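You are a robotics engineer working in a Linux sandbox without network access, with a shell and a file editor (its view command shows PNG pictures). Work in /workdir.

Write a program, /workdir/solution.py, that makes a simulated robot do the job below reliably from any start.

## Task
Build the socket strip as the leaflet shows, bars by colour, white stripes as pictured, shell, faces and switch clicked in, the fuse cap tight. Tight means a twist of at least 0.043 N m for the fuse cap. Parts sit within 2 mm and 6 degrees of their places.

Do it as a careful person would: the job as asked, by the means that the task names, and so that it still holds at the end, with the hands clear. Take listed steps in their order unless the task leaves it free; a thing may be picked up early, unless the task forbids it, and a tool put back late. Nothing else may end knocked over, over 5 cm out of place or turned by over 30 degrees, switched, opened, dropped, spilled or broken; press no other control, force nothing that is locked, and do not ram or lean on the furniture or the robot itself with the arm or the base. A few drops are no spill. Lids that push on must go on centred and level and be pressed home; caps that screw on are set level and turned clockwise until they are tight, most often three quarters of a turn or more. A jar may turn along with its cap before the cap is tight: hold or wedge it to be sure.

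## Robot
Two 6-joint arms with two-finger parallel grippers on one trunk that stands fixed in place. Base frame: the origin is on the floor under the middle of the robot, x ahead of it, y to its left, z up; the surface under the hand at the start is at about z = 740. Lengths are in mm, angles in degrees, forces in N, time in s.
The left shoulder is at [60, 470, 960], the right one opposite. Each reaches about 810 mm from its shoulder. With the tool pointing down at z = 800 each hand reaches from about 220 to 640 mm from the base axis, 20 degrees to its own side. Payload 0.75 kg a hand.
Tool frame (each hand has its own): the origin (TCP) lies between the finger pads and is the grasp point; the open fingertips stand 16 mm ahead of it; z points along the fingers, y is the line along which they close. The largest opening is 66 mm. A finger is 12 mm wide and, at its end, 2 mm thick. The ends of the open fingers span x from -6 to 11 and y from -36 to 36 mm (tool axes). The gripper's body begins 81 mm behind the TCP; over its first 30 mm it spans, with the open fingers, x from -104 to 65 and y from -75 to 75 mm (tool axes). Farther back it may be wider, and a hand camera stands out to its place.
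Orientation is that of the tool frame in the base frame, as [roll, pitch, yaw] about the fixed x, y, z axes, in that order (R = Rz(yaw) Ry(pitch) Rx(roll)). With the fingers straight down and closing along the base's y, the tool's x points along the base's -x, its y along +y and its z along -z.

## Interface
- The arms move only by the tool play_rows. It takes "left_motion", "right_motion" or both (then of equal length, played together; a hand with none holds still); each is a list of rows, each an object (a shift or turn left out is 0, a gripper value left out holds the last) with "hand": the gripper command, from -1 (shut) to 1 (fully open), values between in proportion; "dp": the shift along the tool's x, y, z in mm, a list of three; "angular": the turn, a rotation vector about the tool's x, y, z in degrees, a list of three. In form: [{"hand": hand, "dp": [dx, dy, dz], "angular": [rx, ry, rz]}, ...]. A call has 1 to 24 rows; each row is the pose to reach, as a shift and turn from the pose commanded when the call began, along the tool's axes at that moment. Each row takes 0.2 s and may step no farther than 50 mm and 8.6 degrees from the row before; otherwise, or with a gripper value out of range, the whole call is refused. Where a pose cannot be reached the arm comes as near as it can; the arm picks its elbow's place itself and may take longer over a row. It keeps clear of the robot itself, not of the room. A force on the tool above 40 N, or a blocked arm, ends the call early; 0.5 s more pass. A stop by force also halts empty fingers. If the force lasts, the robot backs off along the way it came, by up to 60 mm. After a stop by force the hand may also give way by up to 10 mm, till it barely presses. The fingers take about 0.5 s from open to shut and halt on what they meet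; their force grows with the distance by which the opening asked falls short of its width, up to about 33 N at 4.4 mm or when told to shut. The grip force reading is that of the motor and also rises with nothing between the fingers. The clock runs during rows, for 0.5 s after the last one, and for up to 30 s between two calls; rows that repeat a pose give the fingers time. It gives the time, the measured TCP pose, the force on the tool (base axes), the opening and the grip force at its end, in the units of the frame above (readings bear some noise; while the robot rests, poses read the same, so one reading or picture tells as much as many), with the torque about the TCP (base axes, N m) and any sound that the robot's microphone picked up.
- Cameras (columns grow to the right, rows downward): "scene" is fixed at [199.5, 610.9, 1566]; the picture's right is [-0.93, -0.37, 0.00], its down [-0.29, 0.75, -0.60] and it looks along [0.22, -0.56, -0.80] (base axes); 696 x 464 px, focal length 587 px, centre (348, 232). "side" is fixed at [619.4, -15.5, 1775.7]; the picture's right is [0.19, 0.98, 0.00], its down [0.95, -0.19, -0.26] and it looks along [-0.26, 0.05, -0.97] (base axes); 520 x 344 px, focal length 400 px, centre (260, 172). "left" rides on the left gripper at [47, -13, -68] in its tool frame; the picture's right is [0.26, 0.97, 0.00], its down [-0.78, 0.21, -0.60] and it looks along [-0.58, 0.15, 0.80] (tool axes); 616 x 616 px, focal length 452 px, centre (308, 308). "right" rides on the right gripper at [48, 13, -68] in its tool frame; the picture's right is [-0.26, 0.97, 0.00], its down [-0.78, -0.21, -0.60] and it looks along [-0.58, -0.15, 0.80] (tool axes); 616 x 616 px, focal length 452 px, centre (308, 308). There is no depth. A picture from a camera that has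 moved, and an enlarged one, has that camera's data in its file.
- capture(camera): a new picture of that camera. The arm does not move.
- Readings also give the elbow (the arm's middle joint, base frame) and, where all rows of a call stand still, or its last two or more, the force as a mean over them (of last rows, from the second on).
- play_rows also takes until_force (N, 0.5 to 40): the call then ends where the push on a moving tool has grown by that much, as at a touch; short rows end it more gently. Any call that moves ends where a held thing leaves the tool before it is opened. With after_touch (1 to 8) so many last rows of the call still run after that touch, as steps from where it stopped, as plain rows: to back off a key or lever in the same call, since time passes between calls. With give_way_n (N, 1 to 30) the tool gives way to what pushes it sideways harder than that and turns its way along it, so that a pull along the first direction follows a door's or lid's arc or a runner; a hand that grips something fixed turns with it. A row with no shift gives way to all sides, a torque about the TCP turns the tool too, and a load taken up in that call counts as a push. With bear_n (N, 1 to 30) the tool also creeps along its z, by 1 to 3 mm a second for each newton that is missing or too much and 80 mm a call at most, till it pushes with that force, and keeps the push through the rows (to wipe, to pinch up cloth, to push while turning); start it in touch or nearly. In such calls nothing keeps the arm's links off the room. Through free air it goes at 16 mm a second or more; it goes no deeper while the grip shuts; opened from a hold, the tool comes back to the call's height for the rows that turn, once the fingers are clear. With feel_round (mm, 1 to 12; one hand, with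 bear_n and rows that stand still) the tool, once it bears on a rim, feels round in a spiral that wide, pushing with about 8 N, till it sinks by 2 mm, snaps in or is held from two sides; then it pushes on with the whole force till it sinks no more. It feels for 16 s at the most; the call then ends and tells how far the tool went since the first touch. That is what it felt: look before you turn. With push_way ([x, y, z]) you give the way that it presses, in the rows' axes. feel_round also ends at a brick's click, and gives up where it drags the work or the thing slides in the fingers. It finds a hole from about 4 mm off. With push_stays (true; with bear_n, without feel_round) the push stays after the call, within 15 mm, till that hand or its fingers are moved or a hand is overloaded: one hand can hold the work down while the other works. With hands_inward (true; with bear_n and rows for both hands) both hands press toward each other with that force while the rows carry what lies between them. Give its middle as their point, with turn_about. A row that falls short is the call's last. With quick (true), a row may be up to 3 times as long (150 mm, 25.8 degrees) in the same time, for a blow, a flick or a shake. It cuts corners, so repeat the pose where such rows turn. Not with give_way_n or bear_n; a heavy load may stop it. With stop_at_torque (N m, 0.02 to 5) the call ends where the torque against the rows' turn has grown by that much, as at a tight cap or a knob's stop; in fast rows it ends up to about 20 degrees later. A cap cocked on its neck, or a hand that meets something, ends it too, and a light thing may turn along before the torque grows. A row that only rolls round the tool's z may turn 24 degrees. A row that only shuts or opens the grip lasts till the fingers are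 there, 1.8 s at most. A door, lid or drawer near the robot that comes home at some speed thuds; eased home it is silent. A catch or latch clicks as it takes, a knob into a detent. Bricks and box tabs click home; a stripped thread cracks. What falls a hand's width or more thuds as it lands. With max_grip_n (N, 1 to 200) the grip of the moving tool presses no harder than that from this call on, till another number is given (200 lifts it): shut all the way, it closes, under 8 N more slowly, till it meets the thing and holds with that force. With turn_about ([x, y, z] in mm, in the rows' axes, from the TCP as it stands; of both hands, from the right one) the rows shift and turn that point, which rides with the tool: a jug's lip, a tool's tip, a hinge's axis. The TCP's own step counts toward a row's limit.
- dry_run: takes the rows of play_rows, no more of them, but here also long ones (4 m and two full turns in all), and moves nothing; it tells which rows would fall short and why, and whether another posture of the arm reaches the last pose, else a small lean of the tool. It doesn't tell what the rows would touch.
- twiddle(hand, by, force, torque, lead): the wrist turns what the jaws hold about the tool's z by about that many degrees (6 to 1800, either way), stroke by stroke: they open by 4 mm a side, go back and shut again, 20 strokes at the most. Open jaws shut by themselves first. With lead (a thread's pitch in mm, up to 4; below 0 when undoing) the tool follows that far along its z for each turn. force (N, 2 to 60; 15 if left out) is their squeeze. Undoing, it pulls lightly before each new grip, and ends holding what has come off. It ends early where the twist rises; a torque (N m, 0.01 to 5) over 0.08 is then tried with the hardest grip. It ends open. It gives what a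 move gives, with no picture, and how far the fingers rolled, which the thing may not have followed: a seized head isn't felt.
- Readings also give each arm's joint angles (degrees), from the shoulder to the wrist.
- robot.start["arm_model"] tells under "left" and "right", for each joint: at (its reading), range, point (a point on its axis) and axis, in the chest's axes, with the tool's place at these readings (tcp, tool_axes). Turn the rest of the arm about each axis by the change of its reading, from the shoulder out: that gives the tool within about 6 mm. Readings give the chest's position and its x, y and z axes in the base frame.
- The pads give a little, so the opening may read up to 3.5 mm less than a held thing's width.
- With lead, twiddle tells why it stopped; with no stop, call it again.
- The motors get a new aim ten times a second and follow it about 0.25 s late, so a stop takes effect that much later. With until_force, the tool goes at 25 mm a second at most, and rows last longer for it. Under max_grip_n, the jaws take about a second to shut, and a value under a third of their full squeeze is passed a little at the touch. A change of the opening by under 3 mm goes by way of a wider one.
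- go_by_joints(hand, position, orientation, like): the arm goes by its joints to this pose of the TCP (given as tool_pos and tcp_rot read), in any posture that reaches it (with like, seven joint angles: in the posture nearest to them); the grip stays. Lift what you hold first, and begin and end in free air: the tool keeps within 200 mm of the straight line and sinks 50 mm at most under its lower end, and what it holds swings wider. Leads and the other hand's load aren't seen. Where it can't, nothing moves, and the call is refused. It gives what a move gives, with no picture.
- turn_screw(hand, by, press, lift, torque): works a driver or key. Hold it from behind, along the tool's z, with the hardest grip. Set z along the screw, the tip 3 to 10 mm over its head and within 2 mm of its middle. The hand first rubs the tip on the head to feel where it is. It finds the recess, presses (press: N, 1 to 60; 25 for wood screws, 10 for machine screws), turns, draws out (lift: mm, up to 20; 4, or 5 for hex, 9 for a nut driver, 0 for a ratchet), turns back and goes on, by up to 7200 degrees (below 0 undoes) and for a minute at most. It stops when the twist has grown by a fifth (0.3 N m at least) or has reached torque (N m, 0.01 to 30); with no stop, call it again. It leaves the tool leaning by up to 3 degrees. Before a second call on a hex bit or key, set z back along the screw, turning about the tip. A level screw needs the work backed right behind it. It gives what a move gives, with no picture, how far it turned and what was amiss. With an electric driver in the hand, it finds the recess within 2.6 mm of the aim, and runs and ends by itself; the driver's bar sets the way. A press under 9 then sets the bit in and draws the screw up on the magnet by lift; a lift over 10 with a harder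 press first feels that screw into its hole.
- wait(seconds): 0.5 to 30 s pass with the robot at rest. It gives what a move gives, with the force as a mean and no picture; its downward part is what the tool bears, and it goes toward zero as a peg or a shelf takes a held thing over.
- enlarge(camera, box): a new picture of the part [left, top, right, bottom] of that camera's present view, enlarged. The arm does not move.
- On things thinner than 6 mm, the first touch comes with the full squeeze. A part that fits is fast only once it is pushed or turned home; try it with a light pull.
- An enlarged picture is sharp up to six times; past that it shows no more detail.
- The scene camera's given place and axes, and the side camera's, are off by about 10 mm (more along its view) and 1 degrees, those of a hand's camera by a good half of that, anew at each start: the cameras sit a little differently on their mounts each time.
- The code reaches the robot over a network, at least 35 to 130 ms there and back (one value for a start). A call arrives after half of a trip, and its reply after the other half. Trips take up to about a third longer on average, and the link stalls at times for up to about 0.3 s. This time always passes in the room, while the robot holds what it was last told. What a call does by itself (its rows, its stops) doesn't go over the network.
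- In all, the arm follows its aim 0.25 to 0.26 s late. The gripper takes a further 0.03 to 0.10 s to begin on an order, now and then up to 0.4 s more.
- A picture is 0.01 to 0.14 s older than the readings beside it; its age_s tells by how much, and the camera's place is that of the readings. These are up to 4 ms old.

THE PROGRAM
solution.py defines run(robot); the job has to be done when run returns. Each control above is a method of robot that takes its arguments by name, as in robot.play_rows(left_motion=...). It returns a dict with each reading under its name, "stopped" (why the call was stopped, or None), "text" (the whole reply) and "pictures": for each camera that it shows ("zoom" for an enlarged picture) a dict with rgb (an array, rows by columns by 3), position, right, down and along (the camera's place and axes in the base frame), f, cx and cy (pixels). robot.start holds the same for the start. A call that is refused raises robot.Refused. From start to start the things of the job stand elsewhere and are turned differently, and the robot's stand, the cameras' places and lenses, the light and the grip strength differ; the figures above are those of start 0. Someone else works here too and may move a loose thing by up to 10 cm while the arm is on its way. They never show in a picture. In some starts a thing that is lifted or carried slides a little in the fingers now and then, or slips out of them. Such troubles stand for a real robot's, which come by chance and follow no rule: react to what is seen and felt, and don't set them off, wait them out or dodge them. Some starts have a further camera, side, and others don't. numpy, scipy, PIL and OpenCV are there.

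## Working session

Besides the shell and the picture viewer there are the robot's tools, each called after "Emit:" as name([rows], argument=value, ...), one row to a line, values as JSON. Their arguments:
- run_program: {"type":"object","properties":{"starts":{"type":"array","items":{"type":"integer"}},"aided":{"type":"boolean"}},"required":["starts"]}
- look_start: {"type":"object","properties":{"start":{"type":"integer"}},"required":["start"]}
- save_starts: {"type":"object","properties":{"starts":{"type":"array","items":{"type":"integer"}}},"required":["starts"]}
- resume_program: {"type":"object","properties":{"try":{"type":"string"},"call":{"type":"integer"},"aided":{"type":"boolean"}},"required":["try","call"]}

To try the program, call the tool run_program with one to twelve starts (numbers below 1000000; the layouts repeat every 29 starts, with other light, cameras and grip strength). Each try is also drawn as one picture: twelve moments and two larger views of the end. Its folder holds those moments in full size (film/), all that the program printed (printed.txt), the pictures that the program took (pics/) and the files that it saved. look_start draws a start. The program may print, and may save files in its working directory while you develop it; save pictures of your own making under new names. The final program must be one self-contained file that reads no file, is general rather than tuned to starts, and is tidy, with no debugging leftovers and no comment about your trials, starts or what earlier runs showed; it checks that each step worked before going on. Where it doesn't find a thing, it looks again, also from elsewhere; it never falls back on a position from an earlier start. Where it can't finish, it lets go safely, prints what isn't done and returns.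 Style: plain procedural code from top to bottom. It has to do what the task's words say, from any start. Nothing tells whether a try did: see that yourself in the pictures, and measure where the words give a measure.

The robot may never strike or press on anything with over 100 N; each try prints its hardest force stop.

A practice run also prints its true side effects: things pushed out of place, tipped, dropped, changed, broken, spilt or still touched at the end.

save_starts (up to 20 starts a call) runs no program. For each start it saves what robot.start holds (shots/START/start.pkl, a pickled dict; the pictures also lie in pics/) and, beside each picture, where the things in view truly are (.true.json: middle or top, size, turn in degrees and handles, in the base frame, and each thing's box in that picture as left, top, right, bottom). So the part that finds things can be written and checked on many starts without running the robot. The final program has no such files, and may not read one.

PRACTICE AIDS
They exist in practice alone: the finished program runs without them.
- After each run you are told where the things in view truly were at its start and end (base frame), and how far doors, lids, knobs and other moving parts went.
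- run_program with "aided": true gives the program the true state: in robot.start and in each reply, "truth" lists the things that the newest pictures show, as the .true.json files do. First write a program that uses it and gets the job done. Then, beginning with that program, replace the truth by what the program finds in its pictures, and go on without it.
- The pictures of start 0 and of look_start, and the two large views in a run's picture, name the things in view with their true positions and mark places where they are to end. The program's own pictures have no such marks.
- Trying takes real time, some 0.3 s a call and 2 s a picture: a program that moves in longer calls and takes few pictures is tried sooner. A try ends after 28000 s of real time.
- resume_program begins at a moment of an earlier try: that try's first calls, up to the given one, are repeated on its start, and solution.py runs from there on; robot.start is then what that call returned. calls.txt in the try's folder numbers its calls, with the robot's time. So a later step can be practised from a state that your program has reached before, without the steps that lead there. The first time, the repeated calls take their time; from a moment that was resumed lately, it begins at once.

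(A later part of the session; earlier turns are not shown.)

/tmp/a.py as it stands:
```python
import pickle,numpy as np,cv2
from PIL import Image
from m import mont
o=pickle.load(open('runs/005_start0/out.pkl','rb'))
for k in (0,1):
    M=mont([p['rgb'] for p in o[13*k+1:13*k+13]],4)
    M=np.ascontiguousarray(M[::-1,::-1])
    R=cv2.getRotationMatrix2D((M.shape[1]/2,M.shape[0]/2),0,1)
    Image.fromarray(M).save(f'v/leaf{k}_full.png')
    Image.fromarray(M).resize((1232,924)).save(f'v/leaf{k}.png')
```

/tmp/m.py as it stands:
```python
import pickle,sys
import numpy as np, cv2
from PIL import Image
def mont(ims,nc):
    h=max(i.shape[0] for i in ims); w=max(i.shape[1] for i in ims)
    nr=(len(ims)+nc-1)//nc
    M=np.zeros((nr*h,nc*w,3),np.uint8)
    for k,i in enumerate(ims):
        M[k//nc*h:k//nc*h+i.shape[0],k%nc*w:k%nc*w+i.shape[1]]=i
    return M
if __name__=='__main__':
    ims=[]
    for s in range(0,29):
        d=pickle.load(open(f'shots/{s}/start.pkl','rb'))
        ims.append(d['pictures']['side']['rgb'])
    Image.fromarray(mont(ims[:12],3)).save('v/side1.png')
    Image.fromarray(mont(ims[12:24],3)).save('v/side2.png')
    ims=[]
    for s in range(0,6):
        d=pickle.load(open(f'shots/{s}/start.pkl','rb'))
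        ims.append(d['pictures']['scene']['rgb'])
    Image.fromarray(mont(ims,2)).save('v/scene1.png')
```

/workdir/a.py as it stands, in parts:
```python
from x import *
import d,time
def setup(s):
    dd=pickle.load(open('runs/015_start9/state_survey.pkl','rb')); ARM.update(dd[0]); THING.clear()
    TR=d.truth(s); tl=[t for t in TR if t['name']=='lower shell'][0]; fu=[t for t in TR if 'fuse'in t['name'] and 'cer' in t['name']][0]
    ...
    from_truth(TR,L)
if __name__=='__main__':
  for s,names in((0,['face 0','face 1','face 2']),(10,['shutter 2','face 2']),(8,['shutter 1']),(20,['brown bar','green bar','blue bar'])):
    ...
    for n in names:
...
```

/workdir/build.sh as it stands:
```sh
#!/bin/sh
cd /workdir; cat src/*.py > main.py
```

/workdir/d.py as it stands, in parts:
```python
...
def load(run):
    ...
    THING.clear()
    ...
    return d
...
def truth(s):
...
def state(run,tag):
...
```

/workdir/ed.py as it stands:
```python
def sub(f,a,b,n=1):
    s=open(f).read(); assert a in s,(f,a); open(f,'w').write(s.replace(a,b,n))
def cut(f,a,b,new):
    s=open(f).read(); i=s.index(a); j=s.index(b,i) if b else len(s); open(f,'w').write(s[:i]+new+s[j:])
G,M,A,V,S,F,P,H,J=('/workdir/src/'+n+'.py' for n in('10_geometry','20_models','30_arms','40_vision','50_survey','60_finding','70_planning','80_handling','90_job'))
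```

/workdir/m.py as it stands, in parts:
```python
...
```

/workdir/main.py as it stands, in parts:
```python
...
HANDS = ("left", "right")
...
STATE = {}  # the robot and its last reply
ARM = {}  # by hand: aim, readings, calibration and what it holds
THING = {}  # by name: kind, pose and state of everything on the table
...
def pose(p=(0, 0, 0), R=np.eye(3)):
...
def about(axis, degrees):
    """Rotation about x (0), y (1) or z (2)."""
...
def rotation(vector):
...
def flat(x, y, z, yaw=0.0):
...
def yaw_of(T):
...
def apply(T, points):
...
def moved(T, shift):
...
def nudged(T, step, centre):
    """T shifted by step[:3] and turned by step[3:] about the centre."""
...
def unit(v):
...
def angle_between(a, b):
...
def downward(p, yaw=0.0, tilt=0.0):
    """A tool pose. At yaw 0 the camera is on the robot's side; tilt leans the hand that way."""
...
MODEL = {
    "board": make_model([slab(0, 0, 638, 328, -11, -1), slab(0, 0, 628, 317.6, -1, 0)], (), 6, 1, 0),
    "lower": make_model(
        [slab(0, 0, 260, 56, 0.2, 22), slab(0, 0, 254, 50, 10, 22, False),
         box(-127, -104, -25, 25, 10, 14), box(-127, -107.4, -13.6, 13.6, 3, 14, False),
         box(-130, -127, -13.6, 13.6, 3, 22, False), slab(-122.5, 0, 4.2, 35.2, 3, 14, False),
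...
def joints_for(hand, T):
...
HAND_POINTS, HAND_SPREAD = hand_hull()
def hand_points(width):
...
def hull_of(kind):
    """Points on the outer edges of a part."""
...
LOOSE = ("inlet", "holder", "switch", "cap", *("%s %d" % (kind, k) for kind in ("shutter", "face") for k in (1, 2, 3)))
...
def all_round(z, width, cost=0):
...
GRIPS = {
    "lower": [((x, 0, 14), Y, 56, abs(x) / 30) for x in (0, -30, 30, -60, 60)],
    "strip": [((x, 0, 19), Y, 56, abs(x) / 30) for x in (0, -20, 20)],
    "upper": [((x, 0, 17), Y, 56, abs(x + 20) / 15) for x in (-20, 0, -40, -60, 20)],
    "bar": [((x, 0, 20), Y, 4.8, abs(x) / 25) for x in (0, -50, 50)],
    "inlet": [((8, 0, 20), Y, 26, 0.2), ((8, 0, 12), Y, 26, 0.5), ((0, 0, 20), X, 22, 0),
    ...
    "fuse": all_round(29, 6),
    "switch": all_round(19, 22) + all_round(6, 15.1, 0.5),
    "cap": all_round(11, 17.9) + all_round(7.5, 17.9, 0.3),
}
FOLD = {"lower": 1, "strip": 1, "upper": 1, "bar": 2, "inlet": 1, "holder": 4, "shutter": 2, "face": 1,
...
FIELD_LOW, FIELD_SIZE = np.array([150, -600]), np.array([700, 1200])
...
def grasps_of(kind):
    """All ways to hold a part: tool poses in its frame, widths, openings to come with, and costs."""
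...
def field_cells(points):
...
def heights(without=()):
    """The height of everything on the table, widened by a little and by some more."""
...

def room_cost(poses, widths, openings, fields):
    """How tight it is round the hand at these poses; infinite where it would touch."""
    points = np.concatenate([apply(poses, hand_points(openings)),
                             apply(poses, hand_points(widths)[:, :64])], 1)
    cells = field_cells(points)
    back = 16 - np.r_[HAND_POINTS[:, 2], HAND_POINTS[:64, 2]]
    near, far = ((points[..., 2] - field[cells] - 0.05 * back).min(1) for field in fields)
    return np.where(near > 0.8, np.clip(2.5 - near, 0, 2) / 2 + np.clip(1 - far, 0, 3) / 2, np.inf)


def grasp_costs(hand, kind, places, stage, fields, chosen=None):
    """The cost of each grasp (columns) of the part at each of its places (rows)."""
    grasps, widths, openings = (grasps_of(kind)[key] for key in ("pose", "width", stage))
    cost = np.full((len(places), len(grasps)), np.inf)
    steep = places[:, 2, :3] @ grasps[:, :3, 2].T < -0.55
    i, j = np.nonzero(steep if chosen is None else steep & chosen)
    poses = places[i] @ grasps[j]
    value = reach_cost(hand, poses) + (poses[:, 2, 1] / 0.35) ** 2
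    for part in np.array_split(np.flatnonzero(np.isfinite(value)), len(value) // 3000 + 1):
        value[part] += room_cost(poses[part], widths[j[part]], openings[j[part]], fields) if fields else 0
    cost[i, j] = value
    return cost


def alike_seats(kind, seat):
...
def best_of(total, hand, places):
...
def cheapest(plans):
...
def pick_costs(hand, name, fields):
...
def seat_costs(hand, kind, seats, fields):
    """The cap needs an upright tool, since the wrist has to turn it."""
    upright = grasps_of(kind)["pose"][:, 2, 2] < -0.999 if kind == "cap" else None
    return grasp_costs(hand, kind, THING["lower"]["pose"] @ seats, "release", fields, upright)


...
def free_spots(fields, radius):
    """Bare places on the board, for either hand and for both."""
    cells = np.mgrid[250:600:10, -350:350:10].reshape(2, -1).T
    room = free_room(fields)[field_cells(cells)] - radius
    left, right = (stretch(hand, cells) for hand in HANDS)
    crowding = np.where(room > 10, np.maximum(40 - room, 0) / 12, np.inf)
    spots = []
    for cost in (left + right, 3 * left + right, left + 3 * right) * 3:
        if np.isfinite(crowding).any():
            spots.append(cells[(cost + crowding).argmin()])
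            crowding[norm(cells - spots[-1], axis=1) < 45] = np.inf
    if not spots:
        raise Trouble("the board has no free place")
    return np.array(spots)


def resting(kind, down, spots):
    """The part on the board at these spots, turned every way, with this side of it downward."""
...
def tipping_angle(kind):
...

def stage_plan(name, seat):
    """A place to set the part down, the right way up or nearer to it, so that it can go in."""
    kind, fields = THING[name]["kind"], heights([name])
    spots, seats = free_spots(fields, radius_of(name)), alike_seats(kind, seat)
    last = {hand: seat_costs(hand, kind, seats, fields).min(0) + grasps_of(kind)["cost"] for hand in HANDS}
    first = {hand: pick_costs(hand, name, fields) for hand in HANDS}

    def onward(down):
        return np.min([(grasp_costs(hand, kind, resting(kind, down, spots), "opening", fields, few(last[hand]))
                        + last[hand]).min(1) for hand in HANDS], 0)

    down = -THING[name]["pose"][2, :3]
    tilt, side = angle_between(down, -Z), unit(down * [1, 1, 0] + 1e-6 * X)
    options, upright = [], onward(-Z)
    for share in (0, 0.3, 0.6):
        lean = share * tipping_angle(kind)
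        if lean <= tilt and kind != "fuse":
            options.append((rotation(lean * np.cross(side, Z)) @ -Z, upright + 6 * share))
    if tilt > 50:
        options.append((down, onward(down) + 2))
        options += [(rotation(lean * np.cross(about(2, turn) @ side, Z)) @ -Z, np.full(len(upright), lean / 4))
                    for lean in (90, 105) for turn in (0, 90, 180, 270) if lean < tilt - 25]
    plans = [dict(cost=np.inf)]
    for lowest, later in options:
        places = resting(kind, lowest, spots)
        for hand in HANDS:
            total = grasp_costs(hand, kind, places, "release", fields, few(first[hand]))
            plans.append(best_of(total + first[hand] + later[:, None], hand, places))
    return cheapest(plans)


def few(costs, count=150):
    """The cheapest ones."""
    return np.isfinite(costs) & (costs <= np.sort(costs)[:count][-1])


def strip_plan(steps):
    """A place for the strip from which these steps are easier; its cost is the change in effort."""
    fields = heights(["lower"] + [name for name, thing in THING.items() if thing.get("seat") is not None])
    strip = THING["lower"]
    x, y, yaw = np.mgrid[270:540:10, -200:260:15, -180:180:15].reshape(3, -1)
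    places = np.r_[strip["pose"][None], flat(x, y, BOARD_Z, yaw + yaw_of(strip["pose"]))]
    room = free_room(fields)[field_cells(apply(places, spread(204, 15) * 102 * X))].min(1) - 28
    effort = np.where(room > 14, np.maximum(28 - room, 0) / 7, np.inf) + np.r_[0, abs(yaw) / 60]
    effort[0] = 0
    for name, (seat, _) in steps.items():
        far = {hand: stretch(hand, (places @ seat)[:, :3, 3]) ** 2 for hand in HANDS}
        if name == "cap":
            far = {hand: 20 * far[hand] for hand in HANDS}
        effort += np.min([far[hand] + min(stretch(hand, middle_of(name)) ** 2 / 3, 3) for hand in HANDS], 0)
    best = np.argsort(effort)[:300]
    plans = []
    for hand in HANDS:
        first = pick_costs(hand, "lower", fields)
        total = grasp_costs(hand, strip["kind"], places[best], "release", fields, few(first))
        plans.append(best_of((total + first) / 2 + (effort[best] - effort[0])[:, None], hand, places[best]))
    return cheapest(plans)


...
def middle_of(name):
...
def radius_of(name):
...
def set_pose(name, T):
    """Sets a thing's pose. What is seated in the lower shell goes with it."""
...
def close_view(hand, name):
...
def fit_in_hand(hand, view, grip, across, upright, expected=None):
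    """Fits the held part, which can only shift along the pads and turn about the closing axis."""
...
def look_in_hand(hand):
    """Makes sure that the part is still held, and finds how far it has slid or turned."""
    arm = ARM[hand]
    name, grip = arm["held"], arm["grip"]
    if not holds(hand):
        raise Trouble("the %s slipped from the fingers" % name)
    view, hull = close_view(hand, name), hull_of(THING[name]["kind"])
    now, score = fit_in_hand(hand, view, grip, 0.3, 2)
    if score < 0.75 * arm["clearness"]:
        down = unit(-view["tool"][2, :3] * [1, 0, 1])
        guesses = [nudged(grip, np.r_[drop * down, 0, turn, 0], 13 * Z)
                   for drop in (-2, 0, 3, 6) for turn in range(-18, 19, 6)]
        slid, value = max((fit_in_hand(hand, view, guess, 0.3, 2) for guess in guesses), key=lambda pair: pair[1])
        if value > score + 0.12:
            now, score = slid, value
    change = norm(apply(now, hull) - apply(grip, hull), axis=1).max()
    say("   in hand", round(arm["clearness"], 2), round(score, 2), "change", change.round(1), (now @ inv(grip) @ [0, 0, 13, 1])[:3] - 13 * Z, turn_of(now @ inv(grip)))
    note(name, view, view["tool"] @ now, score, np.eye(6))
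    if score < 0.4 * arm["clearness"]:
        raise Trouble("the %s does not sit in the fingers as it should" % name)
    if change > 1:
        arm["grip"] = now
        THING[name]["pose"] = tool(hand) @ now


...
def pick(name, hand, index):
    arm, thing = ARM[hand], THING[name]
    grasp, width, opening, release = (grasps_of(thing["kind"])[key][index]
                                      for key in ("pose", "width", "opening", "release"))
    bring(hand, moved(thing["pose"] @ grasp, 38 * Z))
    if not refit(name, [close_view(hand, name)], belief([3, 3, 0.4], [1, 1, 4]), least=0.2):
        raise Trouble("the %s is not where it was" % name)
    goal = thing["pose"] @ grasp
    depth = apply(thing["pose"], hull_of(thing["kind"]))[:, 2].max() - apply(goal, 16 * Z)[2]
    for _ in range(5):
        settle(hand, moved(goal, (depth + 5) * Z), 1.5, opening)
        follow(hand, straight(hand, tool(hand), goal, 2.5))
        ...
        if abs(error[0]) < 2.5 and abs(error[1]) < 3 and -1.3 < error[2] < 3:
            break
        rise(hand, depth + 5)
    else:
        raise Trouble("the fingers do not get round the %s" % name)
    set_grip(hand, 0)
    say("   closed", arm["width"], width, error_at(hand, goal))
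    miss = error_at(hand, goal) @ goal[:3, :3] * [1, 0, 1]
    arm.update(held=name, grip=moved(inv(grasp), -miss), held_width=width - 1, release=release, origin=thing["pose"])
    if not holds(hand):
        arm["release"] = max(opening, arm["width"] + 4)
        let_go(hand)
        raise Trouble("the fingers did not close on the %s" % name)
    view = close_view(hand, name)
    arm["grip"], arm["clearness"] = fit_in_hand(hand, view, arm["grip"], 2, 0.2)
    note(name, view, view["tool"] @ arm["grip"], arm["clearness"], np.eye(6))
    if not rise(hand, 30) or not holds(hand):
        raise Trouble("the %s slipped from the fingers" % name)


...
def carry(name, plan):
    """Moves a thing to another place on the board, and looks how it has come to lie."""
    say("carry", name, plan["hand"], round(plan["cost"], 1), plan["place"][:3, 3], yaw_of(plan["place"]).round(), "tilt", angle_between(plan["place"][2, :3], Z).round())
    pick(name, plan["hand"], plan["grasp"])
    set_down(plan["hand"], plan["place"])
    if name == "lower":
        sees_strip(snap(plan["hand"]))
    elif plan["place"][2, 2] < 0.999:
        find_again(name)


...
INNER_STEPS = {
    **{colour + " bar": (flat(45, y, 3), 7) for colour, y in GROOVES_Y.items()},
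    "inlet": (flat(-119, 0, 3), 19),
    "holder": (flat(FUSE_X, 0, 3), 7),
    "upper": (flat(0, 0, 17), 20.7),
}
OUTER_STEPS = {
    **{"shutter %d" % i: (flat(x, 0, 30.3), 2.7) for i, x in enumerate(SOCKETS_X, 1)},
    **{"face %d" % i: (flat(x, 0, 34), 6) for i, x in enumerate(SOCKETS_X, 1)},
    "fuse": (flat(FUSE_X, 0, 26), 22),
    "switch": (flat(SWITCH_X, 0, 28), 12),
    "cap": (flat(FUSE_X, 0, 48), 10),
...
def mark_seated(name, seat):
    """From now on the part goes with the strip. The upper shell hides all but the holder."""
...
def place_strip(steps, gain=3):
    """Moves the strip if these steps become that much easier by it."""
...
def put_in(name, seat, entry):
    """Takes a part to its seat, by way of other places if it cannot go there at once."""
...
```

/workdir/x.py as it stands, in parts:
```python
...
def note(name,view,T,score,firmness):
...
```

```bash
cd /workdir; export OPENBLAS_NUM_THREADS=1; cat > t2.py <<'EOF'
from d import *
main.say=print; main.note=lambda *a:None
state('032_start15','inlet'); name='holder'; kind='holder'; fields=heights([name]); seat=INNER_STEPS[name][0]
spots=free_spots(fields,radius_of(name)); print(spots)
for n,t in THING.items(): print(n,middle_of(n).round(),end='; ')
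seats=alike_seats(kind,seat)
for h in HANDS:
    last=seat_costs(h,kind,seats,fields).min(0)+grasps_of(kind)['cost']; first=pick_costs(h,name,fields)
    pl=resting(kind,-Z,spots)
    print(h,'last',last.min(),(grasp_costs(h,kind,pl,'opening',fields,few(last))+last).min(1).reshape(len(spots),-1).min(1))
    print(h,'first',(grasp_costs(h,kind,pl,'release',fields,few(first))+first).min(1).reshape(len(spots),-1).min(1))
EOF
python t2.py; grep -n "holder" runs/032_start15/log.txt | tail -8
```

```text
[[ 510  -70]
 [ 580  230]
 [ 500 -120]
 [ 560  -60]
 [ 580  180]
 [ 530 -210]
 [ 520 -260]
 [ 580  130]
 [ 500 -170]]
lower [499. 129. 763.]; upper [411. -34. 765.]; rack [393. 184. 756.]; block [ 351. -231.  758.]; fuse [ 351. -203.  769.]; brown bar [485.  84. 765.]; green bar [499.  84. 765.]; blue bar [513.  84. 766.]; inlet [500. 248. 767.]; holder [634. -67. 774.]; switch [ 288. -251.  753.]; cap [ 285. -348.  748.]; shutter 1 [627.  30. 758.]; shutter 2 [ 578. -147.  758.]; shutter 3 [ 658. -158.  747.]; face 1 [ 607. -308.  759.]; face 2 [ 528. -381.  752.]; face 3 [ 440. -214.  759.]; left last 9.301655352726305e-06 [ inf 0.    inf  inf 0.12  inf  inf 0.5   inf]
left first [inf inf inf inf inf inf inf inf inf]
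right last inf [inf inf inf inf inf inf inf inf inf]
right first [3.26  inf 3.26 3.26  inf 3.26 3.26  inf 3.26]
98:holder direct left inf t 471.8
100:holder direct left inf t 471.8
102:holder direct left inf t 471.8
104:holder direct left inf t 471.8
106:holder direct left inf t 471.8
108:holder direct left inf t 471.8
110:Stopped: the holder could not be put in
111:Not done: holder, upper, shutter 1, shutter 2, shutter 3, face 1, face 2, face 3, fuse, switch, cap
```

```bash
cd /workdir; export OPENBLAS_NUM_THREADS=1; python - <<'EOF'
from ed import *
cut(P,'def few(','def strip_plan','''def few(kind, costs, count=200):
    """A choice of the possible grasps: the cheapest for each turn of the hand, thinned out evenly."""
    order = np.argsort(costs)[: np.isfinite(costs).sum()]
    turns = np.round(grasps_of(kind)["pose"][order, :3, :3].reshape(-1, 9), 2) + 0.0
    order = order[np.sort(np.unique(turns, axis=0, return_index=True)[1])]
    chosen = np.zeros(len(costs), bool)
    chosen[order[:: len(order) // count + 1]] = True
    return chosen


''')
s=open(P).read().replace('few(last[hand])','few(kind, last[hand])').replace('few(first[hand])','few(kind, first[hand])').replace('few(first)','few(strip["kind"], first)'); open(P,'w').write(s)
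sub(P,'''    spots, seats = free_spots(fields, radius_of(name)), alike_seats(kind, seat)
''','''    down, seats = -THING[name]["pose"][2, :3], alike_seats(kind, seat)
    tilt, side = angle_between(down, -Z), unit(down * [1, 1, 0] + 1e-6 * X)
    spots = free_spots(fields, radius_of(name) if tilt > 50 else norm(MODEL[kind]["high"][:2]))
''')
sub(P,'''    down = -THING[name]["pose"][2, :3]
    tilt, side = angle_between(down, -Z), unit(down * [1, 1, 0] + 1e-6 * X)
    options''','    options')
sub(P,'np.where(room > 10, np.maximum(40 - room, 0) / 12, np.inf)','np.where(room > 9, np.maximum(35 - room, 0) / 20, np.inf)')
EOF
./build.sh; cat > plan.py <<'EOF'
from x import *
import a,d,time,sys
def sim(s,verbose=True):
    a.setup(s); out=[]; t=time.time()
    for k in('shutter','face'):
        THING[k+' 3']=THING.pop(k+' 0')
    for n,th in THING.items():
        if th.get('tilt',0)>3 and th['kind'] in('face','shutter','inlet','holder','cap','switch'):
            T=th['pose']; b=(T[:2,3]-STATE['board'][:2,3])@STATE['board'][:2,:2]; k=np.argmax(abs(b)-[319,164]); outw=STATE['board'][:3,k]*np.sign(b[k])
            T=nudged(T,np.r_[0,0,0,np.cross(Z,outw)*th['tilt']],middle_of(n)); hull=apply(T,hull_of(th['kind']))
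            on=(abs(apply(inv(STATE['board']),hull)[:,:2])<[319,164]).all(1); th['pose']=moved(T,-Z*(hull[:,2]-np.where(on,751,740)).min())
    def carry(name,plan): set_pose(name,plan['place']); out.append(f"<{name[:3]} {plan['hand'][0]} {plan['cost']:.0f} t{angle_between(plan['place'][2,:3],Z):.0f}>"); tip(name)
    def tip(name):
        T=THING[name]['pose']
        if name!='lower' and angle_between(T[2,:3],Z)<50: THING[name]['pose']=flat(*T[:2,3],751,yaw_of(T))
    cur=[0]
    def pick(name,hand,j): cur[0]=name,hand,j
    def insert(hand,seat,entry):
        name,_,j=cur[0]; g=grasps_of(THING[name]['kind'])['pose'][j]; out.append(f"{name[:2]}{hand[0].upper()}{last[0]:.0f}"); STATE['clicks']=1; THING[name]['tight']=True
    last=[0]; dp=main.__dict__.setdefault('_dp',main.direct_plan)
    def direct(name,seat): p=dp(name,seat); last[0]=p['cost']; return p
    main.carry,main.pick,main.insert,main.direct_plan,main.looks_seated,main.say=carry,pick,insert,direct,lambda *a:True,lambda *a:None
    for steps in(INNER_STEPS,OUTER_STEPS):
        main.place_strip(steps)
        for name,(seat,entry) in steps.items():
            try: main.put_in(name,seat,entry)
            except Trouble as e: out.append('FAIL:'+name); main.mark_seated(name,seat)
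    builtins.print(s,' '.join(o for o in out if o[-1] not in '012' or o[-2].isdigit() or o[0]=='F'),round(time.time()-t),flush=True)
if __name__=='__main__':
    for s in map(int,sys.argv[1:]): sim(s)
EOF
(python plan.py $(seq 0 2 28) > o1.txt 2>&1 &  python plan.py $(seq 1 2 28) > o2.txt 2>&1; wait); sort -n o1.txt o2.txt
```

```text
                                                                   ~~~~~^^^^^^^^^
                                                                   ~~~~~^^^^^^^^^
                                    ~~~^^^
                                    ~~~^^^
         ~~~~~~~~~~~^^^^^^^^^^^^^^^^^
         ~~~~~~~~~~~^^^^^^^^^^^^^^^^^
    for s in map(int,sys.argv[1:]): sim(s)
    for s in map(int,sys.argv[1:]): sim(s)
    say(name, "direct", plan["hand"], round(plan["cost"], 1), "t", STATE["reply"]["time_s"])
    say(name, "direct", plan["hand"], round(plan["cost"], 1), "t", STATE["reply"]["time_s"])
    try: main.put_in(name,seat,entry)
    try: main.put_in(name,seat,entry)
  File "/workdir/main.py", line 2094, in put_in
  File "/workdir/main.py", line 2094, in put_in
  File "/workdir/plan.py", line 26, in sim
  File "/workdir/plan.py", line 26, in sim
  File "/workdir/plan.py", line 30, in <module>
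  File "/workdir/plan.py", line 30, in <module>
KeyError: 'reply'
KeyError: 'reply'
Traceback (most recent call last):
Traceback (most recent call last):
```

```bash
cd /workdir; export OPENBLAS_NUM_THREADS=1; sed -i "s/a.setup(s); out=\[\]/a.setup(s); STATE['reply']={'time_s':0}; out=[]/" plan.py
(python plan.py $(seq 0 2 28) > o1.txt 2>&1 &  python plan.py $(seq 1 2 28) > o2.txt 2>&1; wait); sort -n o1.txt o2.txt
```

```text
                                                                         ~~~~~~~~~~~~~~~~~~~~~~~~~~~~~~~~~~~~~~~~~~~~~~~~~~~~~~~~~~~~^^^
                                    ~~~^^^
    TR=d.truth(s); tl=[t for t in TR if t['name']=='lower shell'][0]; fu=[t for t in TR if 'fuse'in t['name'] and 'cer' in t['name']][0]
    a.setup(s); STATE['reply']={'time_s':0}; out=[]; t=time.time()
    for s in map(int,sys.argv[1:]): sim(s)
    ~~~~~~~^^^
  File "/workdir/a.py", line 5, in setup
  File "/workdir/plan.py", line 30, in <module>
  File "/workdir/plan.py", line 4, in sim
0 <low l -7 t0> <low l -10 t0> faR5 swR3 <cap r 0 t0> 8
IndexError: list index out of range
Traceback (most recent call last):
1 <low l -6 t0> <low l -11 t0> shL3 shR5 <fac r 4 t0> swR6 <cap r 5 t0> 9
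2 <low l -7 t0> <inl l 4 t0> hoL3 <low l -14 t0> <cap r 0 t0> 5
3 <low l -6 t0> <fac r 1 t0> <cap r 0 t0> 4
4 <low l -7 t0> hoL3 <low l -6 t0> shR5 shR3 <fac r 5 t0> <cap r 5 t0> 4
5 <low l -7 t0> <low l -10 t0> shL6 swR3 3
6 <low l -7 t0> <inl l 5 t0> <low l -13 t0> shR3 swR5 <cap r 0 t0> 4
7 grL3 blL4 <hol r 5 t0> <low l -20 t0> <shu r 10 t39> <cap r 0 t0> 5
8 <low l -5 t0> hoR3 <low l -30 t0> FAIL:shutter 1 6
9 <low l -10 t0> <fac r 0 t0> FAIL:switch 26
10 <low l -29 t0> <low l -21 t0> shR6 faR4 3
11 <low l -7 t0> <inl l 3 t0> <low l -8 t0> shL4 <fac r 4 t0> <fac r 0 t0> <cap r 0 t0> 5
12 <low l -7 t0> <low l -11 t0> <shu r 28 t90> <shu r 7 t39> <fac r 2 t0> <cap r 0 t0> 5
14 <low l -10 t0> blL3 <low l -21 t0> <fac r 1 t0> 3
16 grL3 blL4 FAIL:inlet <low l -17 t0> <fac r 0 t0> <cap r 5 t0> 8
18 <low l -6 t0> <low l -10 t0> shR4 <cap r 0 t0> 4
20 brR6 grR7 blL9 hoR4 <low r -39 t0> 3
22 <low l -16 t0> hoL4 <low l -17 t0> <fac r 2 t0> 3
24 <low l -16 t0> inL4 <low l -22 t0> FAIL:shutter 1 <fac r 2 t0> 8
26 <low l -7 t0> <hol r 4 t0> <low l -6 t0> <fac r 3 t0> <fac r 4 t0> 5
28 <low l -16 t0> inL4 <low l -22 t0> 3
```

```bash
cd /workdir; export OPENBLAS_NUM_THREADS=1; python - <<'EOF'
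import d
for s in (13,15,8,24,9,16):
    print(s,[(t['name'].split()[-1][:4],[int(v) for v in t['centre']],int(t['tilt']),int(t['yaw'])) for t in d.truth(s) if s in(13,15) and 'fuse' in t['name'] or s in(8,24) and ('shutter' in t['name'] or 'shell' in t['name'] or 'face' in t['name']) or s==9 and 'switch' in t['name'] or s==16 and ('inlet' in t['name'] or 'shell' in t['name'])])
print(d.truth(13)[0])
EOF
```

```text
13 [('hold', [620, 140, 773], 0, -141), ('cap', [303, -218, 747], 0, 113)]
15 [('hold', [637, -63, 773], 0, -97), ('fuse', [357, -200, 769], 0, -90), ('cap', [291, -345, 747], 0, 115)]
8 [('shel', [496, -35, 762], 0, 85), ('shut', [288, -227, 746], 0, 156), ('shut', [658, -72, 746], 0, -97), ('shut', [356, -48, 757], 0, 8), ('shel', [414, -30, 762], 0, -90), ('face', [499, -210, 758], 0, -90), ('face', [498, -372, 754], 12, -37), ('face', [573, -229, 758], 0, -136)]
24 [('shel', [509, 20, 762], 0, -90), ('shut', [298, -149, 746], 0, 60), ('shut', [389, -151, 757], 0, 43), ('shut', [553, -313, 746], 0, -15), ('shel', [413, 6, 762], 0, 91), ('face', [555, -175, 758], 0, -125), ('face', [446, -375, 750], 0, 73), ('face', [640, -226, 758], 18, 117)]
9 [('butt', [631, -39, 752], 180, -86)]
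16 [('shel', [509, 70, 762], 0, -90), ('inle', [287, 303, 751], 90, -166), ('shel', [414, 70, 762], 0, -90)]
{'name': 'lower shell', 'centre': [509.0, 70.0, 762.0], 'size': [260.0, 56.0, 22.0], 'yaw': -90.0, 'tilt': 0, 'foot_top_z': [751.0, 773.0], 'box': [101, 209, 354, 325]}
```

```bash
cd /workdir; export OPENBLAS_NUM_THREADS=1; sed -i "s/fu=\[t for t in TR if 'fuse'in t\['name'\] and 'cer' in t\['name'\]\]\[0\]/fu=[t for t in TR if 'cer' in t['name']]; fu=fu[0] if fu else dict(name='ceramic fuse',centre=[357,-100,769],yaw=-90,tilt=0,foot_top_z=[753,785]); TR=TR if fu in TR else TR+[fu]/" a.py; cat > t2.py <<'EOF'
from plan import *
import plan
def look(name,seat):
    th=THING[name]; f=heights([name])
    builtins.print(name,middle_of(name),yaw_of(th['pose']),'strip',THING['lower']['pose'][:3,3],yaw_of(THING['lower']['pose']), 'board',STATE['board'][:2,3],{n:middle_of(n).round()[:2] for n in THING if norm(middle_of(n)-middle_of(name))<90})
    for h in HANDS:
        a,b=pick_costs(h,name,None),pick_costs(h,name,f); c=seat_costs(h,th['kind'],alike_seats(th['kind'],seat),f).min(0); builtins.print('  ',h,np.isfinite(a).sum(),np.isfinite(b).sum(),a.min(),b.min(),'seat',c.min())
pi=main.put_in
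def put(name,seat,entry):
    try: pi(name,seat,entry)
    except Trouble: look(name,seat); raise
main.put_in=put
for s in (24,9,16,8,13,15,17,19,21,23,25,27): sim(s)
EOF
python t2.py
```

```text
shutter 1 [ 389.  -151.   757.5] 43.0 strip [420. -80. 751.] -59.99999999999999 board [479.  20.] {'lower': array([420., -80.]), 'fuse': array([ 357., -150.]), 'shutter 1': array([ 389., -151.]), 'block': array([ 357., -177.])}
   left 24 0 3.1360313382752913 inf seat 0.7515364991182539
   right 189 0 0.0 inf seat 0.0
24 <low l -16 t0> inL4 <low l -22 t0> FAIL:shutter 1 <fac r 2 t0> 12
switch [631.  -39.  752.5] -93.99999999999999 strip [380. -95. 751.] -90.0 board [429.  70.] {'switch': array([631., -39.])}
   left 0 0 inf inf seat 0.2499999999999999
   right 26 0 2.2500000000000013 inf seat 0.0
9 <low l -10 t0> <fac r 0 t0> FAIL:switch 36
inlet [287.   303.   753.82] -90.00000000000006 strip [509.  70. 751.] -90.0 board [479.  70.] {'inlet': array([287., 303.])}
   left 48 36 1.6955427048841982 1.6955427048841982 seat 0.0
   right 0 0 inf inf seat inf
16 grL3 blL4 FAIL:inlet <low l -17 t0> <fac r 0 t0> <cap r 5 t0> 8
shutter 1 [658.  -72.  746.5] -97.0 strip [440. -50. 751.] 130.0 board [479. -30.] {'shutter 1': array([658., -72.])}
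   left 0 0 inf inf seat 0.6267200895647635
   right 0 0 inf inf seat 0.0
8 <low l -5 t0> hoR3 <low l -30 t0> FAIL:shutter 1 7
shutter 3 [ 650.   -205.    753.73] -8.740384459647643 strip [390.  40. 751.] -75.0 board [479.  70.] {'face 2': array([ 584., -152.]), 'shutter 3': array([ 650., -205.])}
   left 0 0 inf inf seat 0.5624999999999993
   right 30 0 1.8459234567977898 inf seat 0.0
13 <low l -7 t0> <low l -11 t0> FAIL:shutter 3 swR4 <cap r 0 t0> 11
15 <low l -11 t0> <hol r 3 t0> <low l -23 t0> shR4 <shu l 6 t0> 6
17 <low l -11 t0> hoL3 <low l -25 t0> 4
19 <hol l 8 t64> <low l -6 t0> shR4 <fac r 3 t0> faR3 faR3 swL3 <cap r 0 t0> 6
21 <low l -7 t0> <low l -14 t0> shR4 <fac r 1 t0> <cap r 5 t0> 5
23 <low l -7 t0> <inl l 2 t0> <low l -15 t0> shR3 6
shutter 2 [ 648.   -186.    755.16] 117.59976415725329 strip [410. -95. 751.] -75.0 board [479. -30.] {'shutter 2': array([ 648., -186.]), 'face 2': array([ 654., -273.])}
   left 0 0 inf inf seat 2.2500000000000013
   right 27 0 4.2419899051894845 inf seat 0.0
25 <low l -11 t0> hoL5 <low l -23 t0> FAIL:shutter 2 <fac r 2 t0> 10
27 <low l -15 t0> <low l -25 t0> <cap r 29 t90> <cap r 6 t31> 7
```

```bash
cd /workdir; export OPENBLAS_NUM_THREADS=1; python - <<'EOF'
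from ed import *
cut(P,'def stage_plan','def strip_plan','''def ways_down(kind, down):
    """How a part may be let go: its lowest side, the way in which it then rests, and a dislike.

    The first way is upright. From a small lean it drops back upright; from its side it tumbles.
    """
    tilt, side = angle_between(down, -Z), unit(down * [1, 1, 0] + 1e-6 * X)

    def leaning(angle, turn=0):
        return rotation(angle * np.cross(about(2, turn) @ side, Z)) @ -Z

    ways = [(-Z, 0, 0)]
    if tilt > 50:
        ways.append((down, 1, 0))
    ways += [(leaning(share * tipping_angle(kind)), 0, 8 * share) for share in (0.3, 0.6)
             if share * tipping_angle(kind) < tilt]
    return ways + [(leaning(angle, turn), None, angle / 4) for angle in (90, 105)
                   for turn in (0, 90, 180, 270) if angle < tilt - 25]


def stage_plan(name, seat):
    """The first move on the cheapest way to the seat that leads over other places on the board."""
    kind, fields = THING[name]["kind"], heights([name])
    down, dislike = -THING[name]["pose"][2, :3], grasps_of(kind)["cost"]
    spots = free_spots(fields, radius_of(name) if down[2] > -0.7 else norm(MODEL[kind]["high"][:2]))
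    first = {hand: pick_costs(hand, name, fields) for hand in HANDS}
    onward = {hand: seat_costs(hand, kind, alike_seats(kind, seat), fields).min(0) for hand in HANDS}
    ways = ways_down(kind, down)
    places = np.array([resting(kind, lowest, spots) for lowest, _, _ in ways])
    costs = {hand: np.array([grasp_costs(hand, kind, some, "opening", fields, np.isfinite(first[hand]) | (rests is not None))
                             for some, (_, rests, _) in zip(places, ways)]) for hand in HANDS}
    for _ in range(3):
        later = np.min([(costs[hand][:2] + dislike + onward[hand]).min(2) for hand in HANDS], 0)
        later = np.float32([extra + (np.zeros(places.shape[1]) if rests is None else later[rests]) for _, rests, extra in ways])
        via = {hand: (costs[hand] + later[..., None]).reshape(later.size, -1) for hand in HANDS}
        onward = {hand: np.minimum(onward[hand], via[hand].min(0) + 2) for hand in HANDS}
    return cheapest(best_of(via[hand] + np.float32(first[hand]), hand, places.reshape(-1, 4, 4)) for hand in HANDS)


''')
sub(P,'''    "switch": all_round(19, 22) + all_round(6, 15.1, 0.5),
    "cap": all_round(11, 17.9) + all_round(7.5, 17.9, 0.3),
}''','''    "switch": all_round(19, 22) + all_round(15.5, 22, 0.5) + all_round(4.5, 15.1, 0.5),
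    "cap": all_round(11, 17.9) + all_round(7.5, 17.9, 0.3) + all_round(4, 17.9, 1),
}
# Grips askew, in which a part may turn. They only serve to bring it nearer.
ASKEW = 7
GRIPS["shutter"] += all_round(11.5, 16, ASKEW)
GRIPS["inlet"] += all_round(20, 37, ASKEW)
GRIPS["face"] += [((0, 0, 13), about(2, yaw) @ X, 53, ASKEW) for yaw in (15, 75, 105, 165)]''')
sub(P,'''    cost = np.full((len(places), len(grasps)), np.inf)
    steep = places[:, 2, :3] @ grasps[:, :3, 2].T < -0.55
    i, j = np.nonzero(steep if chosen is None else steep & chosen)''','''    cost = np.full((len(places), len(grasps)), np.inf, np.float32)
    up = places[:, 2, :3]
    i, j = np.nonzero((up @ grasps[:, :3, 2].T < -0.55) & (abs(up @ grasps[:, :3, 1].T) < 0.7) & chosen)''')
sub(P,'fields, chosen=None)','fields, chosen=True)')
sub(P,'''    upright = grasps_of(kind)["pose"][:, 2, 2] < -0.999 if kind == "cap" else None
    return grasp_costs(hand, kind, THING["lower"]["pose"] @ seats, "release", fields, upright)''','''    grasps = grasps_of(kind)
    fitting = (grasps["cost"] < ASKEW) & ((grasps["pose"][:, 2, 2] < -0.999) | (kind != "cap"))
    return grasp_costs(hand, kind, THING["lower"]["pose"] @ seats, "release", fields, fitting)''')
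sub(P,'few(strip["kind"], first))','np.isfinite(first))')
sub(P,'left + 3 * right) * 3:','left + 3 * right) * 2:')
sub(P,'''    effort[0] = 0
''','''    for name in steps:
        local = abs(apply(inv(places), middle_of(name))[:, :2]) - MODEL["lower"]["high"][:2]
        effort += np.maximum(radius_of(name) / 2 + 40 - norm(np.maximum(local, 0), axis=1), 0) / 4 * (name in LOOSE)
    effort[0] = 0
''')
sub(H,'''    grasp, width, opening, release = (grasps_of(thing["kind"])[key][index]
                                      for key in ("pose", "width", "opening", "release"))''','''    grasp, width, opening, release, cost = (grasps_of(thing["kind"])[key][index]
                                            for key in ("pose", "width", "opening", "release", "cost"))''')
sub(H,'''    arm.update(held=name, grip=moved(inv(grasp), -miss), held_width=width - 1, release=release, origin=thing["pose"])
''','''    arm.update(held=name, grip=moved(inv(grasp), -miss), release=release, origin=thing["pose"],
               askew=cost >= ASKEW, held_width=width - 1 if cost < ASKEW else min(arm["width"], width))
''')
sub(H,'''    view = close_view(hand, name)
    arm["grip"], arm["clearness"] = fit_in_hand(hand, view, arm["grip"], 2, 0.2)
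    note(name, view, view["tool"] @ arm["grip"], arm["clearness"], np.eye(6))
''','''    if not arm["askew"]:
        view = close_view(hand, name)
        arm["grip"], arm["clearness"] = fit_in_hand(hand, view, arm["grip"], 2, 0.2)
        note(name, view, view["tool"] @ arm["grip"], arm["clearness"], np.eye(6))
''')
sub(H,'''    view, hull = close_view(hand, name), hull_of''','''    if arm["askew"]:
        return
    view, hull = close_view(hand, name), hull_of''')
sub(H,'''    elif plan["place"][2, 2] < 0.999:''','''    elif plan["place"][2, 2] < 0.999 or ARM[plan["hand"]]["askew"]:''')
EOF
./build.sh; (python plan.py $(seq 0 2 28) > o1.txt 2>&1 &  python plan.py $(seq 1 2 28) > o2.txt 2>&1; wait); sort -n o1.txt o2.txt
```

```text
Still running in the background as job /tmp/bash_jobs.1000/e55a02d5d82c (pid 6505).
```

```bash
cd /workdir; sort -n o1.txt o2.txt; free -m; ps aux | grep plan.py | head
```

```text
0 <low l -7 t0> <low l -7 t0> <fac r 2 t0> swR4 <cap r 0 t0> 32
1 <low l -6 t0> <low l -10 t0> shR5 faR3 <fac r 4 t0> swR6 <cap r 5 t0> 74
2 <low l -7 t0> <inl l 4 t0> hoL3 <low l -13 t0> <cap r 0 t0> 33
3 <low l -5 t0> <fac r 1 t0> swR3 <cap r 0 t0> 23
4 <low l -7 t0> hoL3 <low l -5 t0> <shu r 5 t0> <shu r 3 t0> <fac r 4 t0> <fac r 1 t0> <cap r 5 t0> 65
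5 <low l -7 t0> <low l -9 t0> shL6 swR3 <cap r 0 t0> 26
6 <low l -7 t0> <inl l 5 t0> <low l -13 t0> shR3 swR5 <cap r 0 t0> 51
7 grL3 blL4 <hol r 5 t0> <low l -17 t0> <shu r 11 t39> <cap r 0 t0> 48
8 <low l -4 t0> <low l -26 t0> FAIL:shutter 1 66
9 <low l -8 t0> <swi r 30 t90> <swi l 6 t90> swL6 106
10 <low l -28 t0> <low l -20 t0> shR6 <fac r 3 t0> 11
11 <low l -7 t0> <inl l 3 t0> <low l -6 t0> shL4 faR4 <fac r 3 t0> 20
12 <low l -7 t0> <low l -10 t0> <shu r 28 t90> <shu r 7 t90> shR6 <fac r 2 t0> <cap r 0 t0> 53
13 <low l -7 t0> <low l -8 t0> <shu r 11 t0> swL4 <cap r 0 t0> 36
14 <low l -6 t0> blL4 <low l -24 t0> <fac r 1 t0> 9
15 <low l -11 t0> <hol r 3 t0> <low l -21 t0> shR4 shL6 25
16 grL3 blL4 <inl l 11 t90> <inl l 6 t0> <low l -15 t0> <cap r 5 t0> 104
17 <low l -11 t0> hoL3 <low l -22 t0> 7
18 <low l -6 t0> <low l -9 t0> shR4 <cap r 0 t0> 23
19 <hol l 6 t64> <low l -5 t0> shL5 <shu r 0 t0> <fac r 0 t0> <fac r 1 t0> <fac r 1 t0> <cap r 0 t0> 62
20 brR6 grR7 blL9 hoR4 <low r -39 t0> 6
21 <low l -6 t0> <low l -12 t0> shR4 <fac r 1 t0> <cap r 5 t0> 58
22 <low l -16 t0> hoL4 <low l -13 t0> <cap r 0 t0> 22
23 <low l -7 t0> <inl l 2 t0> <low l -9 t0> shR3 14
24 <low l -16 t0> inL4 <low l -19 t0> <shu r 7 t0> <fac r 2 t0> <cap r 0 t0> 31
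25 <low l -10 t0> hoL5 <low l -21 t0> <shu r 14 t19> <fac r 2 t0> 22
26 <low l -5 t0> <hol r 4 t0> <shu r 2 t0> <fac r 0 t0> <fac r 1 t0> <fac r 0 t0> swL4 <cap r 0 t0> 60
28 <low l -16 t0> inL4 <low l -21 t0> 7
               total        used        free      shared  buff/cache   available
Mem:            3984         500        3480          13         233        3483
Swap:              0           0           0
agent     6536  0.0  0.0   4320  2568 ?        S    02:01   0:00 grep plan.py
```

```bash
cd /workdir; export OPENBLAS_NUM_THREADS=1; tail -1 o2.txt; cat > t2.py <<'EOF'
from x import *
import a,pickle
st=pickle.load(open('shots/8/start.pkl','rb'))
print([j['range'] for j in st['arm_model']['right']['joints']] if 'joints' in st['arm_model']['right'] else st['arm_model']['right'])
a.setup(8); ARM['right']['errors']=np.zeros(15)
for tilt in(40,45,48,52,56,60):
  for off in (0,10,20):
    T=downward([658,-72,749],33.6+off,tilt)@pose([-3.2,0,-16]); print(tilt,off,joints_for('right',T),joints_for('right',moved(T,40*Z)))
EOF
python t2.py
```

```text
25 <low l -10 t0> hoL5 <low l -21 t0> <shu r 14 t19> <fac r 2 t0> 22
{'at': [38.83, 0.4, 0.0, 96.49, 0.01, 84.21, 38.64], 'range': [[-175.0, 175.0], [-104.0, 70.0], [0.0, 0.0], [2.0, 178.0], [-175.0, 175.0], [-105.0, 126.0], [-175.0, 175.0]], 'point': [[60.0, -470.0, -48.0], [60.0, -470.0, 0.0], [60.0, -470.0, 0.0], [108.0, -431.3, 299.6], [262.7, -306.8, 275.6], [340.0, -244.6, 263.6], [338.5, -245.8, 158.9]], 'axis': [[0.0, 0.0, 1.0], [-0.627, 0.779, 0.0], [0.0, 0.0, 0.0], [-0.627, 0.779, 0.0], [0.7734, 0.6225, -0.12], [-0.627, 0.779, 0.0002], [-0.0151, -0.012, -0.9998]], 'slides': [False, False, False, False, False, False, False], 'tcp': [337.1, -247.0, 63.9], 'tool_axes': [[-0.9999, -0.0025, 0.0144], [-0.0027, 0.9999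, -0.0119], [-0.0143, -0.012, -0.9998]]}
40 0 [33.66 67.7  42.26 -0.07 30.04  0.11] [33.66 63.22 43.39 -0.07 33.4   0.1 ]
40 10 [ 31.34  68.59  40.42  14.72  32.49 -21.95] [ 31.34  64.09  41.62  13.53  35.7  -20.51]
40 20 [ 29.14  71.64  34.17  24.73  39.5  -38.78] [ 29.14  67.04  35.64  23.27  42.35 -36.84]
45 0 [33.66 65.05 50.37 -0.12 19.58  0.16] [33.66 60.33 51.78 -0.11 22.88  0.14]
45 10 [ 31.04  65.83  48.73  23.35  22.83 -30.65] [ 31.04  61.11  50.2   20.65  25.85 -27.69]
45 20 [ 28.57  68.37  43.43  35.56  30.96 -49.78] [ 28.57  63.61  45.09  32.8   33.53 -46.51]
48 0 [33.66 64.08 54.15 -0.18 13.78  0.22] [33.66 59.22 55.75 -0.15 17.03  0.18]
48 10 [ 30.86  64.83  52.55  32.14  17.94 -39.47] [ 30.86  59.97  54.2   27.58  20.72 -34.64]
48 20 [ 28.23  67.25  47.46  44.21  27.16 -58.48] [ 28.23  62.36  49.29  40.39  29.42 -54.15]
52 0 [33.66 63.32 58.27 -0.42  6.41  0.46] [33.66 58.28 60.14 -0.28  9.58  0.32]
52 10 [ 30.64  64.05  56.7   52.34  12.9  -59.7 ] [ 30.64  59.01  58.62  43.03  15.01 -50.1 ]
52 20 [ 27.8   66.38  51.73  58.66  23.67 -72.95] [ 27.8   61.31  53.83  53.26  25.33 -67.02]
56 0 [  33.66   63.08   61.55 -175.41    0.63  175.45] [33.66 57.84 63.72 -1.18  2.44  1.22]
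56 10 [ 30.43  63.79  59.98  85.14  10.93 -92.51] [ 30.43  58.56  62.19  70.27  11.58 -77.35]
56 20 [ 27.4   66.07  55.04  75.53  22.21 -89.81] [ 27.4   60.82  57.43  69.    23.08 -82.74]
60 0 [  33.66   63.27   64.1  -179.58    7.38  179.62] [  33.66   57.85   66.58 -179.31    4.43  179.34]
60 10 [  30.23   63.98   62.52  116.36   12.92 -123.72] [  30.23   58.56   65.04  103.99   11.91 -111.06]
60 20 [  27.02   66.23   57.55   92.22   22.82 -106.45] [ 27.02  60.8   60.26  85.76  22.86 -99.44]
```

```bash
cd /workdir; export OPENBLAS_NUM_THREADS=1; cat > t2.py <<'EOF'
from x import *
import a,pickle
a.setup(8); name='shutter 1'; th=THING[name]; f=heights([name]); G=grasps_of('shutter')
c=pick_costs('right',name,None); b=pick_costs('right',name,f); print(np.isfinite(c).sum(),np.isfinite(b).sum(),b.min())
for j in np.argsort(c)[:14]:
    T=th['pose']@G['pose'][j]; P=apply(T,hand_points(G['opening'][j])); cl=P[:,2]-f[0][field_cells(P)]-0.05*(16-HAND_POINTS[:,2]); k=cl.argmin()
    print(c[j].round(1),b[j].round(1),angle_between(T[:3,2],-Z).round(),joints_for('right',T),cl[k].round(1),P[k],HAND_POINTS[k])
print(stage_plan(name,OUTER_STEPS[name][0])['cost'])
EOF
python t2.py; tail -1 o2.txt
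```

```text
15 0 inf
9.8 inf 45.0 [ 32.72  64.99  50.63  10.97  19.58 -14.67] -3.6 [642.3  -58.31 747.55] [ 8.78  3.02 13.  ]
9.9 inf 45.0 [ 36.61  65.74  49.05 -25.33  22.73  32.67] -2.0 [643.48 -54.37 749.26] [ 9.36  4.37 10.  ]
10.0 inf 45.0 [  36.72   65.14   51.26  -27.24   21.32 -145.22] -25.2 [ 515.32 -132.56  753.48] [-105.    0.  -98.]
10.0 inf 45.0 [ 28.8   67.15  47.04  37.2   28.35 128.09] -18.0 [ 585.48 -211.43  753.48] [-105.   26.  -98.]
10.2 inf 45.0 [ 28.98  67.81  44.73  35.27  29.58 -49.62] -5.2 [642.7  -62.24 745.84] [ 8.2   1.66 16.  ]
10.3 inf 45.0 [ 32.71  64.57  51.28  11.12  19.36 -14.83] -2.5 [643.14 -61.12 748.61] [ 8.78  0.29 13.  ]
10.3 inf 45.0 [ 36.64  65.32  49.7  -25.61  22.53  32.98] -1.0 [642.5  -54.79 750.32] [ 9.36  4.37 10.  ]
10.5 inf 45.0 [ 28.75  66.73  47.7   37.5   28.18 127.72] -16.9 [ 584.85 -212.28  754.54] [-105.   26.  -98.]
10.5 inf 45.0 [  36.74   64.74   51.89  -27.53   21.14 -144.89] -24.1 [ 514.35 -132.98  754.54] [-105.    0.  -98.]
10.6 inf 45.0 [ 28.94  67.37  45.42  35.57  29.4  -49.98] -4.1 [643.39 -64.09 746.9 ] [ 8.2  0.  16. ]
10.9 inf 38.0 [  36.26   68.48   40.21  -14.1    35.08 -158.4 ] -3.8 [ 515.94 -132.3   774.88] [-105.    0.  -98.]
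11.1 inf 53.0 [ 28.15  65.5   53.8   61.74  22.   -76.21] -6.7 [ 620.03 -167.25  748.25] [ 66. -27. -62.]
11.1 inf 52.0 [ 27.98  65.35  55.23  64.66  21.56 100.55] -37.3 [ 585.41 -211.53  734.14] [-105.   26.  -98.]
11.1 inf 52.0 [ 41.42  67.73  50.14 -62.6   29.27 -99.51] -32.5 [500.77 -67.84 734.14] [-105.  -26.  -98.]
inf
25 <low l -10 t0> hoL5 <low l -21 t0> <shu r 14 t19> <fac r 2 t0> 22
```

```bash
cd /workdir; export OPENBLAS_NUM_THREADS=1; pkill -f plan.py; python - <<'EOF'
from ed import *
cut(P,'def room_cost','def grasp_costs','''def room_cost(poses, widths, openings, fields):
    """How tight it is round the hand at these poses; infinite where it would do more than graze."""
    points = np.r_[HAND_POINTS, HAND_POINTS[:64]]
    gaps = np.where(np.arange(len(points)) < len(HAND_POINTS), openings[:, None], widths[:, None])
    gaps *= np.r_[HAND_SPREAD, HAND_SPREAD[:64]][:, 1]
    x, y, z = (poses[:, k, :3] @ points.T + poses[:, k, 1:2] * gaps + poses[:, k, 3:] for k in range(3))
    cells = (x - FIELD_LOW[0] + 0.5).astype(int) * FIELD_SIZE[1] + (y - FIELD_LOW[1] + 0.5).astype(int)
    z -= 0.05 * (16 - points[:, 2])
    near, far = ((z - field.take(cells, mode="clip")).min(1) for field in fields)
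    cost = np.clip(2.5 - near, 0, 2) / 2 + np.clip(1 - far, 0, 3) / 2 + 4 * np.maximum(0.8 - near, 0)
    return np.where(near > -1.3, cost, np.inf)


''')
sub(P,'len(value) // 3000 + 1','len(value) // 500 + 1')
sub(P,'''    i, j = np.nonzero((up @ grasps[:, :3, 2].T < -0.55) & (abs(up @ grasps[:, :3, 1].T) < 0.7) & chosen)''','''    level = abs(up @ grasps[:, :3, 1].T) < (0.7 if len(places) == 1 else 0.4)
    i, j = np.nonzero((up @ grasps[:, :3, 2].T < -0.55) & level & chosen)''')
EOF
./build.sh; python -m cProfile -s tottime plan.py 27 8 | head -24
```

```text
27 <low l -12 t0> <low l -19 t0> <cap r 28 t90> <cap l 7 t90> <cap l 5 t0> 54
8 <low l -4 t0> <low l -26 t0> <shu r 22 t0> 5
         2408217 function calls (2391432 primitive calls) in 60.122 seconds

   Ordered by: internal time

   ncalls  tottime  percall  cumtime  percall filename:lineno(function)
    78820   10.816    0.000   10.816    0.000 main.py:1508(<genexpr>)
    19705    7.957    0.000   29.180    0.001 main.py:1503(room_cost)
    45535    6.258    0.000    6.258    0.000 {method 'reduce' of 'numpy.ufunc' objects}
      420    6.126    0.015   11.395    0.027 main.py:340(joints_at)
     1481    3.498    0.002    3.552    0.002 main.py:49(about)
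      210    3.428    0.016   53.353    0.254 main.py:1516(grasp_costs)
    39410    3.347    0.000    3.347    0.000 {method 'take' of 'numpy.ndarray' objects}
    59115    2.693    0.000    7.399    0.000 main.py:1511(<genexpr>)
      638    1.906    0.003    1.926    0.003 main.py:84(moved)
      518    1.516    0.003    3.509    0.007 main.py:127(inside)
    41936    1.484    0.000    1.484    0.000 {method 'astype' of 'numpy.ndarray' objects}
     1206    1.449    0.001    1.458    0.001 main.py:78(apply)
    39913    0.793    0.000    1.042    0.000 _index_tricks_impl.py:344(__getitem__)
     2199    0.786    0.000    2.024    0.001 _linalg.py:2623(norm)
       11    0.601    0.055    4.698    0.427 main.py:1451(grasps_of)
        4    0.545    0.136   46.359   11.590 main.py:1623(stage_plan)
    41077    0.519    0.000    0.523    0.000 _methods.py:98(_clip)
```

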